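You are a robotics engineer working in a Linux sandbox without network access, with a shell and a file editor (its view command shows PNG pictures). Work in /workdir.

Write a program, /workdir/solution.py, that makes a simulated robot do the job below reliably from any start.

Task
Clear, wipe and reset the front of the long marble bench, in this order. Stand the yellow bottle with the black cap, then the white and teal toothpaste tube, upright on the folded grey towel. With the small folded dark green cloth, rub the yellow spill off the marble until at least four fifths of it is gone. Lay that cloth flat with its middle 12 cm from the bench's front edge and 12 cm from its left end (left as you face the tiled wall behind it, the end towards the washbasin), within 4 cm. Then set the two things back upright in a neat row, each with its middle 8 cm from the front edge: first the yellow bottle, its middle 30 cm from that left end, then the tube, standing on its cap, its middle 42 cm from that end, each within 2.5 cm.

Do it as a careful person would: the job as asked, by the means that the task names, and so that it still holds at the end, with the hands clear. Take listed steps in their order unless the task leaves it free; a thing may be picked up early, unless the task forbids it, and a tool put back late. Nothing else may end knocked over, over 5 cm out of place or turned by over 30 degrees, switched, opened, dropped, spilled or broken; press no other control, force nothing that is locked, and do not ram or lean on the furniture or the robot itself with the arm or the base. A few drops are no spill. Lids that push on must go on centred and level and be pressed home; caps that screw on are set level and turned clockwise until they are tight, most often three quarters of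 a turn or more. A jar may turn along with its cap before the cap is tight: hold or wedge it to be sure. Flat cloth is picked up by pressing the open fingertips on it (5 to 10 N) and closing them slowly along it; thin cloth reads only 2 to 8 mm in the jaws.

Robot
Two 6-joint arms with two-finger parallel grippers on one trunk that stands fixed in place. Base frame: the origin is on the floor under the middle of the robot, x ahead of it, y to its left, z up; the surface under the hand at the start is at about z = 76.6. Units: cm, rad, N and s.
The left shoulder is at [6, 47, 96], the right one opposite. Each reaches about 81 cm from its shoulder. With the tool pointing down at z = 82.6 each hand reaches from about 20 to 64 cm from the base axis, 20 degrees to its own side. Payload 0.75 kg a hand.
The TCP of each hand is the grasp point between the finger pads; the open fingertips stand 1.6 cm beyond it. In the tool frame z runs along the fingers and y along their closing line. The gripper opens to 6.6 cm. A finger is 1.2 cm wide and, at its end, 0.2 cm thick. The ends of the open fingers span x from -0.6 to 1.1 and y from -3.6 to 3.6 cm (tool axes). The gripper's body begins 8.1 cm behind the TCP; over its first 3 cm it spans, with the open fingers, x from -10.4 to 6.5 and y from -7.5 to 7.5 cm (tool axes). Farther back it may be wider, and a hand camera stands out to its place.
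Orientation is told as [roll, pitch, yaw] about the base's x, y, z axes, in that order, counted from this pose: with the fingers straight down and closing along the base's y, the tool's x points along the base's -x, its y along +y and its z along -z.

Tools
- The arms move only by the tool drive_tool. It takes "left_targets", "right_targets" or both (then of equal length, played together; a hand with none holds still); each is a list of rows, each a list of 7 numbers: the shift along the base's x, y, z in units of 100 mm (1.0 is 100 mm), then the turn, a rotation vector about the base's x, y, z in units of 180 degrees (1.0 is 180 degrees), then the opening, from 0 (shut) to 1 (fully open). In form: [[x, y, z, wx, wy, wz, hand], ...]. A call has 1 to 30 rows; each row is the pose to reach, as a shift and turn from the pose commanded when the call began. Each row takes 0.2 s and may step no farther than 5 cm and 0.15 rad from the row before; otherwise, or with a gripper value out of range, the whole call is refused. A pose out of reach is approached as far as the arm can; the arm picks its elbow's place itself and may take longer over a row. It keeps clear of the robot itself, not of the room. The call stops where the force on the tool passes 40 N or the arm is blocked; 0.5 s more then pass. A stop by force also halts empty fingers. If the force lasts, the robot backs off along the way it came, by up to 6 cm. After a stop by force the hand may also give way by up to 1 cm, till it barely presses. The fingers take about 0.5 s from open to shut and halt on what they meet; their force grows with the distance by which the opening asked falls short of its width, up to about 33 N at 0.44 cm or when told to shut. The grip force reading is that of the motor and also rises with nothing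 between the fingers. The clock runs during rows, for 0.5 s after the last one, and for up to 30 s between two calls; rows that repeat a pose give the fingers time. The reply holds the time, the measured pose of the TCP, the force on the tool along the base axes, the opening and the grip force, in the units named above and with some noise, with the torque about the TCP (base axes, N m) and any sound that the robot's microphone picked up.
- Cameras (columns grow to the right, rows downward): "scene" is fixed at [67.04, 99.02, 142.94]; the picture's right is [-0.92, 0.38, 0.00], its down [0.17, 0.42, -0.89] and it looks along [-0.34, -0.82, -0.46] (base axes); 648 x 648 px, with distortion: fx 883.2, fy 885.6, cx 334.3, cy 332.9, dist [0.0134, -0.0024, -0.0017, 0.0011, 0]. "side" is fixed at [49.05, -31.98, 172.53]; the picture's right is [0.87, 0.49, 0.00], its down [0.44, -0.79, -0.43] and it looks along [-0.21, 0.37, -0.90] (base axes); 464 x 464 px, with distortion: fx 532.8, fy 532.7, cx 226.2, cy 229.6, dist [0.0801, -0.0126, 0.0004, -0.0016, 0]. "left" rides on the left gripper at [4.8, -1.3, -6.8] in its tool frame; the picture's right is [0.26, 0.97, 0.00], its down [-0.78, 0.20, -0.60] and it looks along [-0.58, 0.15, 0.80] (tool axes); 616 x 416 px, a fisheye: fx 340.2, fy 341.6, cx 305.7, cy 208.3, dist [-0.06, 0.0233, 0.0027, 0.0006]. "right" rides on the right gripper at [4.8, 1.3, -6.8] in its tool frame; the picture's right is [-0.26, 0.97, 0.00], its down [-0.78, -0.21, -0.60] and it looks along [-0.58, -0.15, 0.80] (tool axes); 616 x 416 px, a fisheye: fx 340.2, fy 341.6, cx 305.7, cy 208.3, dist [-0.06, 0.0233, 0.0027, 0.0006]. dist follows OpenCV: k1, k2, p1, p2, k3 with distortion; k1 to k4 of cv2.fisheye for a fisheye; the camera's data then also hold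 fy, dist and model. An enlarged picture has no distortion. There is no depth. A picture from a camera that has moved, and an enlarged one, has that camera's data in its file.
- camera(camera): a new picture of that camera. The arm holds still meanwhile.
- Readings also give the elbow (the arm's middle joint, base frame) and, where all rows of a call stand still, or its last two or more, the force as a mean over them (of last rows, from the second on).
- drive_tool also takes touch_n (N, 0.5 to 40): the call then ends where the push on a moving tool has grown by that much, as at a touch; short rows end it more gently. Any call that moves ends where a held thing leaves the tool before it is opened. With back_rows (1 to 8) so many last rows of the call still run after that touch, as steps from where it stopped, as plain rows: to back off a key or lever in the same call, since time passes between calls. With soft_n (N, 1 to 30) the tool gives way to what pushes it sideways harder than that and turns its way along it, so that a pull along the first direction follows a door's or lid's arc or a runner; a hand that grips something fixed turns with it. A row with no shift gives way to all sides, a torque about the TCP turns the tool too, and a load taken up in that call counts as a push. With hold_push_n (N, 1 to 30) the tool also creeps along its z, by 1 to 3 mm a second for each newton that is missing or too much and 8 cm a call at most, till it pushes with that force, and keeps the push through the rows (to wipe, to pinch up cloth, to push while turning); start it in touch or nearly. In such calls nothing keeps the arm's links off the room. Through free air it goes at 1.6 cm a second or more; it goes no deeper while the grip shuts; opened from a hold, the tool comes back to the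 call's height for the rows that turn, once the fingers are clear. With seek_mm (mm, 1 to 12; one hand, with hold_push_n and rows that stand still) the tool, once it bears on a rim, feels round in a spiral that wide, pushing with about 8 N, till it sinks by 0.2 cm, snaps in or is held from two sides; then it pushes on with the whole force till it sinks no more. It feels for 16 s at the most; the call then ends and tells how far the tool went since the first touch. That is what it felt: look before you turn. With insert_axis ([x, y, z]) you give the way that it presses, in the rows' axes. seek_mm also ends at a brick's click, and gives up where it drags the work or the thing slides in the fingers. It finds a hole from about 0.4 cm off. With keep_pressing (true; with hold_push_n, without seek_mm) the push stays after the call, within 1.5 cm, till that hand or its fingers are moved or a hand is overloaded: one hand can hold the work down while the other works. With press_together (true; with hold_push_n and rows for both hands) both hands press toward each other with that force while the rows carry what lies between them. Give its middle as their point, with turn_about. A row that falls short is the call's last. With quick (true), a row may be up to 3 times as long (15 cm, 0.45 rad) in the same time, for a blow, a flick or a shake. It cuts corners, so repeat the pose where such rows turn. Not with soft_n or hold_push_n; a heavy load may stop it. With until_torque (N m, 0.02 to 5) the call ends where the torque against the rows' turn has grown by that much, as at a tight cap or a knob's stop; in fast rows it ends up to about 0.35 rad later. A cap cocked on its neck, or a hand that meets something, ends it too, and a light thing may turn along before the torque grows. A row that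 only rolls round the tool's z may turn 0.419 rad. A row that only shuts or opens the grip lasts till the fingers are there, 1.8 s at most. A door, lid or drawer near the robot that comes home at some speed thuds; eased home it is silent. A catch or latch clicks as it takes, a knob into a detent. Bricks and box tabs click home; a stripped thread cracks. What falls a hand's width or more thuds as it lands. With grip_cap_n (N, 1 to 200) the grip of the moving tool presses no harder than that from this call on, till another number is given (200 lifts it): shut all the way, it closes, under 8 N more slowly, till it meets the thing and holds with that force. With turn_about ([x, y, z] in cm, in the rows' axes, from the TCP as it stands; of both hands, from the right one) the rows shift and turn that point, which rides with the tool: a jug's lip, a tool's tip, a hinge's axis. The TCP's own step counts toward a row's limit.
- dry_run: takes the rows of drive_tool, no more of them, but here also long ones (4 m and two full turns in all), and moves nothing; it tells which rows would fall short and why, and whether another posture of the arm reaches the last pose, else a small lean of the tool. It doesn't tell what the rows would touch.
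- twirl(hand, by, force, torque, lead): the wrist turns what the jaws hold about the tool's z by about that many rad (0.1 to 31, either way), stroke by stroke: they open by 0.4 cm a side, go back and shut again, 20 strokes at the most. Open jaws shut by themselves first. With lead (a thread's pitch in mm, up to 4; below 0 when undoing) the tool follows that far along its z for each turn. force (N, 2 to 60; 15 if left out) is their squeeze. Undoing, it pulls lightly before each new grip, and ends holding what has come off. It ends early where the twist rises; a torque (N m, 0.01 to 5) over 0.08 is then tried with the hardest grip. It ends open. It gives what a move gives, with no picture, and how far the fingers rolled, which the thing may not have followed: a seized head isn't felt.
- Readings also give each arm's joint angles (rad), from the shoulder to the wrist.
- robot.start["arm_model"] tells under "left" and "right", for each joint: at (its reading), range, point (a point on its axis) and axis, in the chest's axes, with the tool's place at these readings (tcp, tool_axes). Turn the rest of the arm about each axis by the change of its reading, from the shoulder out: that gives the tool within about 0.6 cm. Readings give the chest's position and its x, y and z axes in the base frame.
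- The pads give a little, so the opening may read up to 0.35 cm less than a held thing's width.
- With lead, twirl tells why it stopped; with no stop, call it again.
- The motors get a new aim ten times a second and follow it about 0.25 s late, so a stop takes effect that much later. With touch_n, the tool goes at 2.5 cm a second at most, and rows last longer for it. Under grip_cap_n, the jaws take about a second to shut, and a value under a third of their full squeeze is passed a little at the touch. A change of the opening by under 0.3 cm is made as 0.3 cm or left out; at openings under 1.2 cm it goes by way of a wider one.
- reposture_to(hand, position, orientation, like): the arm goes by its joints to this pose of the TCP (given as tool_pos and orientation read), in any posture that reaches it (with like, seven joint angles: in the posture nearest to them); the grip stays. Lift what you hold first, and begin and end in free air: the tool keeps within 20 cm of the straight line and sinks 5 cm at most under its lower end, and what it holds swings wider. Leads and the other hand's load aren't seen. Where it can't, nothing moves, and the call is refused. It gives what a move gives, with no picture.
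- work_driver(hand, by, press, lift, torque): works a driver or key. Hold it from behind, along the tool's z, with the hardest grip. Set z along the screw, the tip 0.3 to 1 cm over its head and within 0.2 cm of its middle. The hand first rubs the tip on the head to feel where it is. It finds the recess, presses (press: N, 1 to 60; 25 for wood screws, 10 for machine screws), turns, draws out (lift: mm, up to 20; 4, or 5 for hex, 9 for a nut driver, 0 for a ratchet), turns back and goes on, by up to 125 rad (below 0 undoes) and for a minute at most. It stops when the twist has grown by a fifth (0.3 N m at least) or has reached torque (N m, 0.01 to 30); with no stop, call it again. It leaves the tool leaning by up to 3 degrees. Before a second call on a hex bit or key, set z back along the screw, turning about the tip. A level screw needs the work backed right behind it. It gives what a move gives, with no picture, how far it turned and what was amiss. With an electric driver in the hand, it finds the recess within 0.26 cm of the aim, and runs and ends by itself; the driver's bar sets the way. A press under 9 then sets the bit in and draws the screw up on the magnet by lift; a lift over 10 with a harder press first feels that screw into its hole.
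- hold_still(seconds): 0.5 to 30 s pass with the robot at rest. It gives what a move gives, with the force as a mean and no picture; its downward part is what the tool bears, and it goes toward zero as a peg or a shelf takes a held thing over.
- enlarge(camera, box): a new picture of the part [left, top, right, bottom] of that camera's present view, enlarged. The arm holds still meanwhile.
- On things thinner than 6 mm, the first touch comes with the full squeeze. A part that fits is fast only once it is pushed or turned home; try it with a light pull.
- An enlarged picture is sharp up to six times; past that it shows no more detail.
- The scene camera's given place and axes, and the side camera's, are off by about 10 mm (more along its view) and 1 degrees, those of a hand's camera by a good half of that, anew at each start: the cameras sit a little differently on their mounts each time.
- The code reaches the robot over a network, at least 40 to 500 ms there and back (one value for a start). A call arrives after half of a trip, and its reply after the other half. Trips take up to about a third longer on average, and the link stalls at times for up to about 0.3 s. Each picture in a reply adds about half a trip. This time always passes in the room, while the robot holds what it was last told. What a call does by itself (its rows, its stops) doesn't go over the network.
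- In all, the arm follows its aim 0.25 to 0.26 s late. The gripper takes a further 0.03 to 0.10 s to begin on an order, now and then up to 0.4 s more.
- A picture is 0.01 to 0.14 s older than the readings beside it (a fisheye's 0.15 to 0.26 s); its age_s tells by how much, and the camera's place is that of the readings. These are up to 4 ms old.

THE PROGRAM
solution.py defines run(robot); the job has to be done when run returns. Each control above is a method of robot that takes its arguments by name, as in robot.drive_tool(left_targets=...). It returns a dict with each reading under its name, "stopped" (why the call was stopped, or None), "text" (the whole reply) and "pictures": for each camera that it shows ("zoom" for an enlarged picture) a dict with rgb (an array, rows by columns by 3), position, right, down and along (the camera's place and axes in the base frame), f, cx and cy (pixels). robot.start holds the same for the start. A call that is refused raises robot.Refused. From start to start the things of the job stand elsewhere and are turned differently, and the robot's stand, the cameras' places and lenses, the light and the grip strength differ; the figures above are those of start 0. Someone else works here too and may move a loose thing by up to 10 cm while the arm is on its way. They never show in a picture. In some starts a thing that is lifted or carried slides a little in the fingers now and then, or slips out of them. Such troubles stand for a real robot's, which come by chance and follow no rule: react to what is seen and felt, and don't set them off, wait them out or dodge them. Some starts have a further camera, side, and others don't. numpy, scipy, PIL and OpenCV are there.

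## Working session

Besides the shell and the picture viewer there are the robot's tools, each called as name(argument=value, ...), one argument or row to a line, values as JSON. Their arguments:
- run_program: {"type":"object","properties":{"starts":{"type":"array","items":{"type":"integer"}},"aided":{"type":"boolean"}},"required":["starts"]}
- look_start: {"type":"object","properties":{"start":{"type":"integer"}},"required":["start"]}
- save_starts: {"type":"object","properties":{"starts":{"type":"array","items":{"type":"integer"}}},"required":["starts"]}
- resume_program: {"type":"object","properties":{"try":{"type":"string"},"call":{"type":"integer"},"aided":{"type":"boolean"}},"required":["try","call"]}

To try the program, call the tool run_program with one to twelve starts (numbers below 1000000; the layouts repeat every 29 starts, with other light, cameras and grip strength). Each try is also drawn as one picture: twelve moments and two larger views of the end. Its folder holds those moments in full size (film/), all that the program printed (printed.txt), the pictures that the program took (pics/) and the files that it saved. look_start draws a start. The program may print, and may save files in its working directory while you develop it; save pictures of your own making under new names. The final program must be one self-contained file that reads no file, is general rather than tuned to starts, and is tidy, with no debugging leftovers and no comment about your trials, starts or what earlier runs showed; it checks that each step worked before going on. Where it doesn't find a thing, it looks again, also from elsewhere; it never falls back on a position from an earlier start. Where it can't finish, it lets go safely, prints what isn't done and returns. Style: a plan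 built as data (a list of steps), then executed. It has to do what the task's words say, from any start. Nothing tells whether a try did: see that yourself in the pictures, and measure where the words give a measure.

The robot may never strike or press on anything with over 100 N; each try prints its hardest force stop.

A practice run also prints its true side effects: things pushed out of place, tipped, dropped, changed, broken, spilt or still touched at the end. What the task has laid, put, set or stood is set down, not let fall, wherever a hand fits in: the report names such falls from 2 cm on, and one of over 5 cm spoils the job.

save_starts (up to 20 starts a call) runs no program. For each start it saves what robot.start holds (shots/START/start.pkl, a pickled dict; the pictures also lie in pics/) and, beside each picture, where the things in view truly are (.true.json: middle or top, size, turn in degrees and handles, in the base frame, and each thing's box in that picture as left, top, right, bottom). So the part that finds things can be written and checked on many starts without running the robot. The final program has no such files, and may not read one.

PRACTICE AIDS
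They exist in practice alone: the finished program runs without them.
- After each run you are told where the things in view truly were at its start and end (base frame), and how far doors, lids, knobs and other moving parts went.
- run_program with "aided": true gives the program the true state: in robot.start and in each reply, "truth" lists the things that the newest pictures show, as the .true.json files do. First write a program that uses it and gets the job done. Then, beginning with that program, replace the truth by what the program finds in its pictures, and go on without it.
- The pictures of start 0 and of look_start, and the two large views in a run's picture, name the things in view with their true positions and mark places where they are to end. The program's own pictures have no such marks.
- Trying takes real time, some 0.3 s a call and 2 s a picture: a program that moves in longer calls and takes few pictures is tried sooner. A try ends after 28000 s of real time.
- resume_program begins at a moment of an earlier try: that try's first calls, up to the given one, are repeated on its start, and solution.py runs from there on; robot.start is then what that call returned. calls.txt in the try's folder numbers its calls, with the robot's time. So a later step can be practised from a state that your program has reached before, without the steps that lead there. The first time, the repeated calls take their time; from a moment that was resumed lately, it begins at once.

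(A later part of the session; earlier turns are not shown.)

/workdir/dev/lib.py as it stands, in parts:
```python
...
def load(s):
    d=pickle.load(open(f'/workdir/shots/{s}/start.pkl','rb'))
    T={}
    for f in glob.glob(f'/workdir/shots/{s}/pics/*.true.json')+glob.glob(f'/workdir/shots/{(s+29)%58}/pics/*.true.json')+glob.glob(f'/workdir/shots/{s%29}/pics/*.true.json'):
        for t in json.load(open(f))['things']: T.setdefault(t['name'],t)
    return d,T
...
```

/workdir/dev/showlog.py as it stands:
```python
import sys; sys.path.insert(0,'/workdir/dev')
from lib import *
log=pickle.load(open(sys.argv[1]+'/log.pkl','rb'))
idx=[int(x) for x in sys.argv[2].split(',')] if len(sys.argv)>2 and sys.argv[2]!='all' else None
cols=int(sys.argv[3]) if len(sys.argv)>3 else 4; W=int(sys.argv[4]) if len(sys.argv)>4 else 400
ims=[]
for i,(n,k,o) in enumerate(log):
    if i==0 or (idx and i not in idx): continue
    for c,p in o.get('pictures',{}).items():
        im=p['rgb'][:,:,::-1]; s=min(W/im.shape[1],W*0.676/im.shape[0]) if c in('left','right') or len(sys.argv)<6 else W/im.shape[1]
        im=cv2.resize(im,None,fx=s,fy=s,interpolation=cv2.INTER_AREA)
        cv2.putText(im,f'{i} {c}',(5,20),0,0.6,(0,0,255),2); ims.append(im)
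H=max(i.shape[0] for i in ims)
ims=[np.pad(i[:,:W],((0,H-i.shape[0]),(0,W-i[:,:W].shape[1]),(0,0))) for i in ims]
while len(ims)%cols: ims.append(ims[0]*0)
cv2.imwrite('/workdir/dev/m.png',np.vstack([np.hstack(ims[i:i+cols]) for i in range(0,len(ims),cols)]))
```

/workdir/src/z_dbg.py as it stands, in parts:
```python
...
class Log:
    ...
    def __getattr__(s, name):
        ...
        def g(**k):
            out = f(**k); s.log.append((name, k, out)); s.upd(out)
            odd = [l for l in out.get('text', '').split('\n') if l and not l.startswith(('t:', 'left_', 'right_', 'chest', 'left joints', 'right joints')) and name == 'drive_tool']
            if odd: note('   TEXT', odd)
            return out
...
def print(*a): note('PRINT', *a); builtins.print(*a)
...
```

```bash
cd /workdir; cut -c1-200 runs/010_start2/out.txt; grep -n "confirm\|real" runs/010_start1/out.txt | cut -c1-200
```

```text
[0 0s] ===== survey the bench
[42 73s] calibration 0.002629179354865053 3851
[42 73s] corner  [23.2 36.8 76.6] yaw 0 tilt 0 s 0.86 | err [ 0.2 -0.2]
[42 73s] found bottle [37.66 17.95 76.6 ] yaw 0 tilt 0 s 0.72 | truth@42 err [ 0.26 -0.15  0.  ] yaw -112.0 tilt 0
[42 73s] found tube [36.22 -2.91 76.6 ] yaw 37 tilt 0 s 0.56 | truth@42 err [ 0.12 -0.21  0.05] yaw -143.0 tilt 0
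[42 73s] found towel [ 35.4 -27.2  76.6] yaw 40 tilt 0 s 0.64 | truth@42 err [ 0.2  -0.4   0.05] yaw -138.0 tilt 0
[42 73s] found cloth [50.2 -3.2 76.6] yaw 0 tilt 0 s 0.87 | truth@42 err [-0.1 -0.5  0. ] yaw 180.0 tilt 0
[42 73s] ===== stand the bottle on the towel
[42 73s] leg bottle left [37.66 17.95 87.5  -0.74  0.44] [34.   16.   87.5  -0.84  0.44] [3.33 1.2 ]
[45 109s] confirm bottle [37.61 17.93 76.6 ] yaw 0 tilt 0 s 0.62 | truth@45 err [ 0.21 -0.17  0.  ] yaw -112.0 tilt 0
[47 112s] confirm bottle [37.59 18.01 76.6 ] yaw 0 tilt 0 s 0.63 | truth@47 err [ 0.19 -0.09  0.  ] yaw -112.0 tilt 0
[51 119s] held bottle left [37.63 17.88 87.4  -0.74  0.44] w 4.62 | truth@51 fwd/side/up [-0.32  0.   -2.4 ] tilt 0 foot 76.6
[53 121s] held bottle left [37.34 18.09 89.78 -0.75  0.41] w 4.59 | truth@53 fwd/side/up [-0.32 -0.01 -2.28] tilt 1 foot 79.0
[56 123s] held bottle left [34.76 15.8  91.03 -0.83  0.44] w 4.59 | truth@56 fwd/side/up [-0.25 -0.12 -2.23] tilt 1 foot 80.3
[58 126s] held bottle left [33.68 16.07 88.81 -0.84  0.44] w 4.59 | truth@58 fwd/side/up [-0.22 -0.04 -2.31] tilt 1 foot 78.0
[59 128s]    down 0.96 -0.36 [-2.0, 2.3, 3.3]
[60 129s]    down 0.5 -0.46 [0.6, -2.5, 4.7]
[61 130s]    down 0.05 -0.45 [1.0, -1.8, 4.1]
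[62 131s]    down -0.11 -0.17 [0.2, -1.9, 6.7]
[63 132s]    down -0.06 0.05 [0.9, -2.3, 12.6]
[63 132s] held bottle left [34.1  15.58 87.44 -0.84  0.47] w 4.59 | truth@63 fwd/side/up [-0.3   0.   -2.44] tilt 1 foot 76.6
[67 138s] confirm bottle [34.22 15.53 76.6 ] yaw 42 tilt 0 s 0.59 | truth@67 err [ 0.42 -0.27  0.  ] yaw -119.0 tilt 0
[67 138s] leg bottle right [34.22 15.53 87.5   0.88  0.7 ] [ 31.19 -30.74  93.    -0.08   0.7 ] [1.2  2.41]
[70 144s] confirm bottle [34.64 16.39 76.6 ] yaw 42 tilt 0 s 0.59 | truth@70 err [0.84 0.59 0.  ] yaw -119.0 tilt 0
[72 147s] confirm bottle [34.77 16.34 76.6 ] yaw 42 tilt 0 s 0.57 | truth@72 err [0.97 0.54 0.  ] yaw -119.0 tilt 0
[75 154s] held bottle right [34.79 16.46 87.59  0.88  0.7 ] w 4.36 | truth@75 fwd/side/up [-1.08  0.27 -2.59] tilt 0 foot 76.6
[79 159s]    TEXT ['stops so far: 1, the hardest at 40 N', 'stopped in row 3 (right hand): the force on the tool passed its limit at 40 N (the readings are from after the stop); the commanded pose is 
[79 159s] PRINT stand the bottle on the towel: the right hand was stopped: stopped in row 3 (right hand): the force on the tool passed its limit at 40 N (the readings are from after the stop); the com
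[80 160s]    TEXT ['stops so far: 1, the hardest at 40 N']
[81 162s]    TEXT ['stops so far: 1, the hardest at 40 N']
[82 165s]    TEXT ['stops so far: 1, the hardest at 40 N']
[83 169s]    TEXT ['stops so far: 1, the hardest at 40 N']
[85 172s]    TEXT ['stops so far: 1, the hardest at 40 N']
[87 175s]    TEXT ['stops so far: 1, the hardest at 40 N']
[89 179s]    TEXT ['stops so far: 1, the hardest at 40 N']
[90 181s]    TEXT ['stops so far: 1, the hardest at 40 N']
[92 184s]    TEXT ['stops so far: 1, the hardest at 40 N']
[94 187s]    TEXT ['stops so far: 1, the hardest at 40 N']
[95 187s] found bottle [34.14 15.49 76.6 ] yaw 0 tilt 0 s 0.62 | truth@95 err [ 0.24 -0.11  0.  ] yaw -118.0 tilt 0
[95 187s] found tube [36.2  -2.88 76.6 ] yaw 38 tilt 0 s 0.47 | truth@95 err [ 0.1  -0.18  0.05] yaw -143.0 tilt 0
[95 187s] found towel [ 35.4 -26.8  76.6] yaw 40 tilt 0 s 0.72 | truth@95 err [0.2  0.   0.05] yaw -138.0 tilt 0
[95 187s] found cloth [50.2 -3.  76.6] yaw 0 tilt 0 s 0.87 | truth@95 err [-0.1 -0.3  0. ] yaw 180.0 tilt 0
[95 187s] leg bottle right [34.14 15.49 87.5   0.89  0.7 ] [ 31.19 -30.34  93.    -0.07   0.7 ] [1.15 2.41]
[96 197s]    TEXT ['stops so far: 1, the hardest at 40 N']
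[97 202s]    TEXT ['stops so far: 1, the hardest at 40 N']
[98 202s] confirm bottle [34.24 15.68 76.6 ] yaw 0 tilt 0 s 0.56 | truth@98 err [0.34 0.08 0.  ] yaw -118.0 tilt 0
[99 205s]    TEXT ['stops so far: 1, the hardest at 40 N']
[100 205s] confirm bottle [34.81 16.18 76.6 ] yaw 0 tilt 0 s 0.60 | truth@100 err [0.91 0.58 0.  ] yaw -118.0 tilt 0
[101 207s]    TEXT ['stops so far: 1, the hardest at 40 N']
[102 209s]    TEXT ['stops so far: 1, the hardest at 40 N']
[103 211s]    TEXT ['stops so far: 1, the hardest at 40 N']
[103 211s] held bottle right [34.9  16.34 87.4   0.89  0.7 ] w 4.29 | truth@103 fwd/side/up [-1.2   0.31 -2.4 ] tilt 0 foot 76.6
[105 213s]    TEXT ['stops so far: 1, the hardest at 40 N']
[106 215s]    TEXT ['stops so far: 1, the hardest at 40 N']
[107 216s]    TEXT ['stops so far: 1, the hardest at 40 N']
[107 216s] held bottle right [35.07 16.4  90.11  0.88  0.69] w 4.26 | truth@107 fwd/side/up [-1.22  0.38 -2.41] tilt 0 foot 79.2
[108 222s]    TEXT ['stops so far: 1, the hardest at 40 N']
[109 225s]    TEXT ['stops so far: 1, the hardest at 40 N']
[111 225s] held bottle right [ 31.   -29.83 100.29  -0.07   0.76] w 4.22 | truth@111 fwd/side/up [-1.22  0.25 -2.29] tilt 5 foot 89.3
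[112 228s]    TEXT ['stops so far: 1, the hardest at 40 N']
[113 229s]    TEXT ['stops so far: 1, the hardest at 40 N']
[113 229s] held bottle right [ 31.15 -30.46  94.09  -0.07   0.7 ] w 4.22 | truth@113 fwd/side/up [-1.26  0.17 -2.29] tilt 2 foot 83.3
[114 231s]    TEXT ['stops so far: 1, the hardest at 40 N']
[114 231s]    down 0.74 -0.35 [-0.5, 1.8, 6.2]
[115 232s]    TEXT ['stops so far: 1, the hardest at 40 N']
[115 232s]    down 0.27 -0.46 [-0.5, 1.4, 6.3]
[116 233s]    TEXT ['stops so far: 1, the hardest at 40 N']
[116 233s]    down -0.16 -0.43 [-0.5, 2.4, 7.7]
[117 234s]    TEXT ['stops so far: 1, the hardest at 40 N']
[117 234s]    down -0.22 -0.06 [0.5, 0.7, 15.1]
[117 234s] held bottle right [ 31.58 -30.3   92.78  -0.07   0.72] w 4.22 | truth@117 fwd/side/up [-1.41  0.3  -2.28] tilt 0 foot 82.1
[118 236s]    TEXT ['stops so far: 1, the hardest at 40 N']
[119 238s]    TEXT ['stops so far: 1, the hardest at 40 N']
[120 240s]    TEXT ['stops so far: 1, the hardest at 40 N']
[121 240s] confirm bottle [ 30.02 -30.11  82.1 ] yaw 86 tilt 0 s 0.57 | truth@121 err [-0.28 -0.11 -0.  ] yaw -176.0 tilt 0
[121 240s] ===== stand the tube on the towel
[121 240s] leg tube right [36.2  -2.88 87.5   0.58  0.61] [ 39.61 -23.26  93.    -0.96   0.61] [2.67 1.81]
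[122 244s]    TEXT ['stops so far: 1, the hardest at 40 N']
[123 247s]    TEXT ['stops so far: 1, the hardest at 40 N']
[124 247s] confirm tube [36.46 -2.9  76.6 ] yaw 38 tilt 0 s 0.29 | truth@124 err [ 0.36 -0.2   0.05] yaw -143.0 tilt 0
[124 247s] PRINT stand the tube on the towel: the tube is not where it was
[125 250s]    TEXT ['stops so far: 1, the hardest at 40 N']
[126 253s]    TEXT ['stops so far: 1, the hardest at 40 N']
[128 256s]    TEXT ['stops so far: 1, the hardest at 40 N']
[130 259s]    TEXT ['stops so far: 1, the hardest at 40 N']
[132 263s]    TEXT ['stops so far: 1, the hardest at 40 N']
[133 265s]    TEXT ['stops so far: 1, the hardest at 40 N']
[135 268s]    TEXT ['stops so far: 1, the hardest at 40 N']
[137 271s]    TEXT ['stops so far: 1, the hardest at 40 N']
[138 271s] found bottle [ 30.3  -30.17  82.1 ] yaw 0 tilt 0 s 0.64 | truth@138 err [-0.   -0.17 -0.  ] yaw -176.0 tilt 0
[138 271s] found tube [36.25 -2.87 76.6 ] yaw 37 tilt 0 s 0.49 | truth@138 err [ 0.15 -0.17  0.05] yaw -143.0 tilt 0
[138 271s] found towel [ 35.2 -27.   76.6] yaw 40 tilt 0 s 0.60 | truth@138 err [ 0.   -0.2   0.05] yaw -138.0 tilt 0
[138 271s] found cloth [50.2 -3.  76.6] yaw 0 tilt 0 s 0.86 | truth@138 err [-0.1 -0.3  0. ] yaw 180.0 tilt 0
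[138 271s] leg tube right [36.25 -2.87 87.5   0.58  0.61] [ 39.41 -23.46  93.    -0.96   0.61] [2.66 1.59]
[139 280s]    TEXT ['stops so far: 1, the hardest at 40 N']
[140 284s]    TEXT ['stops so far: 1, the hardest at 40 N']
[141 284s] confirm tube [37.38 -2.1  76.6 ] yaw 37 tilt 0 s 0.19 | truth@141 err [1.28 0.6  0.05] yaw -143.0 tilt 0
[141 284s] PRINT stand the tube on the towel: the tube is not where it was
[142 287s]    TEXT ['stops so far: 1, the hardest at 40 N']
[143 290s]    TEXT ['stops so far: 1, the hardest at 40 N']
[145 293s]    TEXT ['stops so far: 1, the hardest at 40 N']
[147 296s]    TEXT ['stops so far: 1, the hardest at 40 N']
[149 300s]    TEXT ['stops so far: 1, the hardest at 40 N']
[150 302s]    TEXT ['stops so far: 1, the hardest at 40 N']
[152 305s]    TEXT ['stops so far: 1, the hardest at 40 N']
[154 308s]    TEXT ['stops so far: 1, the hardest at 40 N']
[155 308s] found bottle [ 30.28 -30.18  82.1 ] yaw 0 tilt 0 s 0.64 | truth@155 err [-0.02 -0.18 -0.  ] yaw -176.0 tilt 0
[155 308s] found tube [36.23 -2.88 76.6 ] yaw 36 tilt 0 s 0.48 | truth@155 err [ 0.13 -0.18  0.05] yaw -143.0 tilt 0
[155 308s] found towel [ 35.2 -27.   76.6] yaw 40 tilt 0 s 0.60 | truth@155 err [ 0.   -0.2   0.05] yaw -138.0 tilt 0
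[155 308s] found cloth [50.2 -3.  76.6] yaw 0 tilt 0 s 0.87 | truth@155 err [-0.1 -0.3  0. ] yaw 180.0 tilt 0
[155 308s] leg tube right [36.23 -2.88 87.5   0.58  0.61] [ 39.41 -23.46  93.    -0.96   0.61] [2.67 1.6 ]
[156 318s]    TEXT ['stops so far: 1, the hardest at 40 N']
[157 321s]    TEXT ['stops so far: 1, the hardest at 40 N']
[158 321s] confirm tube [37.2  -2.18 76.6 ] yaw 36 tilt 0 s 0.19 | truth@158 err [1.1  0.52 0.05] yaw -143.0 tilt 0
[158 321s] PRINT stand the tube on the towel: the tube is not where it was
[158 321s] PRINT Not done: stand the tube on the towel; rub the spill off; lay the cloth at the left end; set the bottle back; set the tube back; take the hands away
[158 321s] real 496.44249057769775 cpu 83.777107254
10:[45 113s] confirm bottle [43.3  22.01 76.6 ] yaw 0 tilt 0 s 0.66 | truth@45 err [0.3  0.01 0.  ] yaw 0.0 tilt 0
11:[47 116s] confirm bottle [43.45 21.87 76.6 ] yaw 0 tilt 0 s 0.67 | truth@47 err [ 0.45 -0.13  0.  ] yaw 0.0 tilt 0
20:[66 144s] confirm bottle [34.31 15.85 76.6 ] yaw 42 tilt 0 s 0.59 | truth@66 err [ 0.81 -0.25  0.  ] yaw -15.0 tilt 0
22:[69 150s] confirm bottle [34.2  16.44 76.6 ] yaw 42 tilt 0 s 0.55 | truth@69 err [0.7  0.34 0.  ] yaw -15.0 tilt 0
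23:[71 153s] confirm bottle [34.2  16.39 76.6 ] yaw 42 tilt 0 s 0.49 | truth@71 err [0.7  0.29 0.  ] yaw -15.0 tilt 0
32:[91 188s] confirm bottle [ 36.87 -27.6   82.1 ] yaw 85 tilt 0 s 0.57 | truth@91 err [ 0.67 -0.1  -0.  ] yaw -79.0 tilt 0
35:[94 195s] confirm tube [44.42  4.17 76.6 ] yaw 0 tilt 0 s 0.18 | truth@94 err [1.42 0.17 0.05] yaw 0.0 tilt 0
42:[111 235s] confirm tube [44.67  4.28 76.6 ] yaw 0 tilt 0 s 0.17 | truth@111 err [1.67 0.28 0.05] yaw 0.0 tilt 0
49:[128 274s] confirm tube [44.41  4.19 76.6 ] yaw 0 tilt 0 s 0.18 | truth@128 err [1.41 0.19 0.05] yaw 0.0 tilt 0
52:[128 274s] real 407.6410868167877 cpu 78.557777886
```

```bash
cd /workdir && sed -i "s/'chest', 'left joints'/'chest', 'stops so far', 'left joints'/" src/z_dbg.py && python - <<'E'
import pickle,numpy as np
log=pickle.load(open('runs/010_start2/log.pkl','rb'))
for i in (73,74,75,77,78,79,105,106,107,108):
    n,k,o=log[i]; print(i,n,len(k.get('right_targets',[])),np.round(k.get('right_targets',[[0]])[-1],2),o['right_tool_pos'],o['right_wrist_force'],o['right_joint angles'])
print(np.round(log[79][1]['right_targets'][:5],3))
E
python dev/showlog.py runs/010_start2 45,47,52,55,56,67,70,72,110,111,121,124 4 460
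```

```text
73 drive_tool 6 [ 0.23  0.21 -0.33  0.   -0.   -0.    1.  ] [33.01, 14.73, 90.05] [-9.5, -25.3, -0.1] [1.218, 0.813, 0.0, 0.991, -0.323, 0.689, 0.471]
74 drive_tool 6 [ 0.14  0.18 -0.25  0.   -0.   -0.    1.  ] [34.41, 16.68, 87.69] [-12.0, -31.0, -0.1] [1.21, 0.946, 0.0, 0.82, -0.312, 0.716, 0.457]
75 drive_tool 3 [0. 0. 0. 0. 0. 0. 0.] [34.5, 16.71, 87.67] [-9.2, -21.7, -0.4] [1.208, 0.951, 0.0, 0.81, -0.307, 0.723, 0.445]
77 drive_tool 6 [-0.   -0.    0.37 -0.    0.    0.    0.  ] [34.43, 16.48, 89.24] [-7.4, -20.9, -6.7] [1.208, 0.951, 0.0, 0.742, -0.276, 0.822, 0.405]
78 drive_tool 3 [ 0.01  0.02  0.13  0.01 -0.    0.    0.  ] [34.51, 16.76, 89.54] [5.4, 14.7, -5.8] [1.206, 0.951, 0.0, 0.74, -0.269, 0.806, 0.396]
79 drive_tool 3 [-0.   -0.01  0.11  0.   -0.   -0.    0.  ] [34.51, 16.64, 90.02] [-12.1, -32.9, -3.9] [1.206, 0.939, 0.0, 0.747, -0.272, 0.81, 0.396]
105 drive_tool 6 [-0.   -0.    0.39 -0.    0.   -0.    0.  ] [34.49, 16.28, 88.86] [-2.7, -7.8, -6.7] [1.203, 0.948, 0.0, 0.761, -0.269, 0.81, 0.394]
106 drive_tool 4 [ 0.01  0.03  0.18  0.01 -0.    0.    0.  ] [34.67, 16.58, 89.63] [6.6, 16.3, -5.2] [1.203, 0.948, 0.0, 0.744, -0.272, 0.808, 0.398]
107 drive_tool 3 [-0.01 -0.    0.11  0.01 -0.    0.    0.  ] [34.72, 16.66, 90.17] [5.5, 16.0, -8.4] [1.203, 0.939, 0.0, 0.744, -0.276, 0.806, 0.401]
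108 drive_tool 30 [-0.54 -3.35  0.57  0.    0.   -0.3   0.  ] [29.13, -16.22, 99.68] [3.9, 16.3, -3.0] [1.283, -0.012, 0.0, 1.99, -0.836, 1.134, 1.665]
[[ 0.     0.     0.     0.     0.001 -0.     0.   ]
 [-0.    -0.007  0.108  0.004 -0.003 -0.001  0.   ]
 [-0.    -0.007  0.108  0.004 -0.003 -0.001  0.   ]]
```

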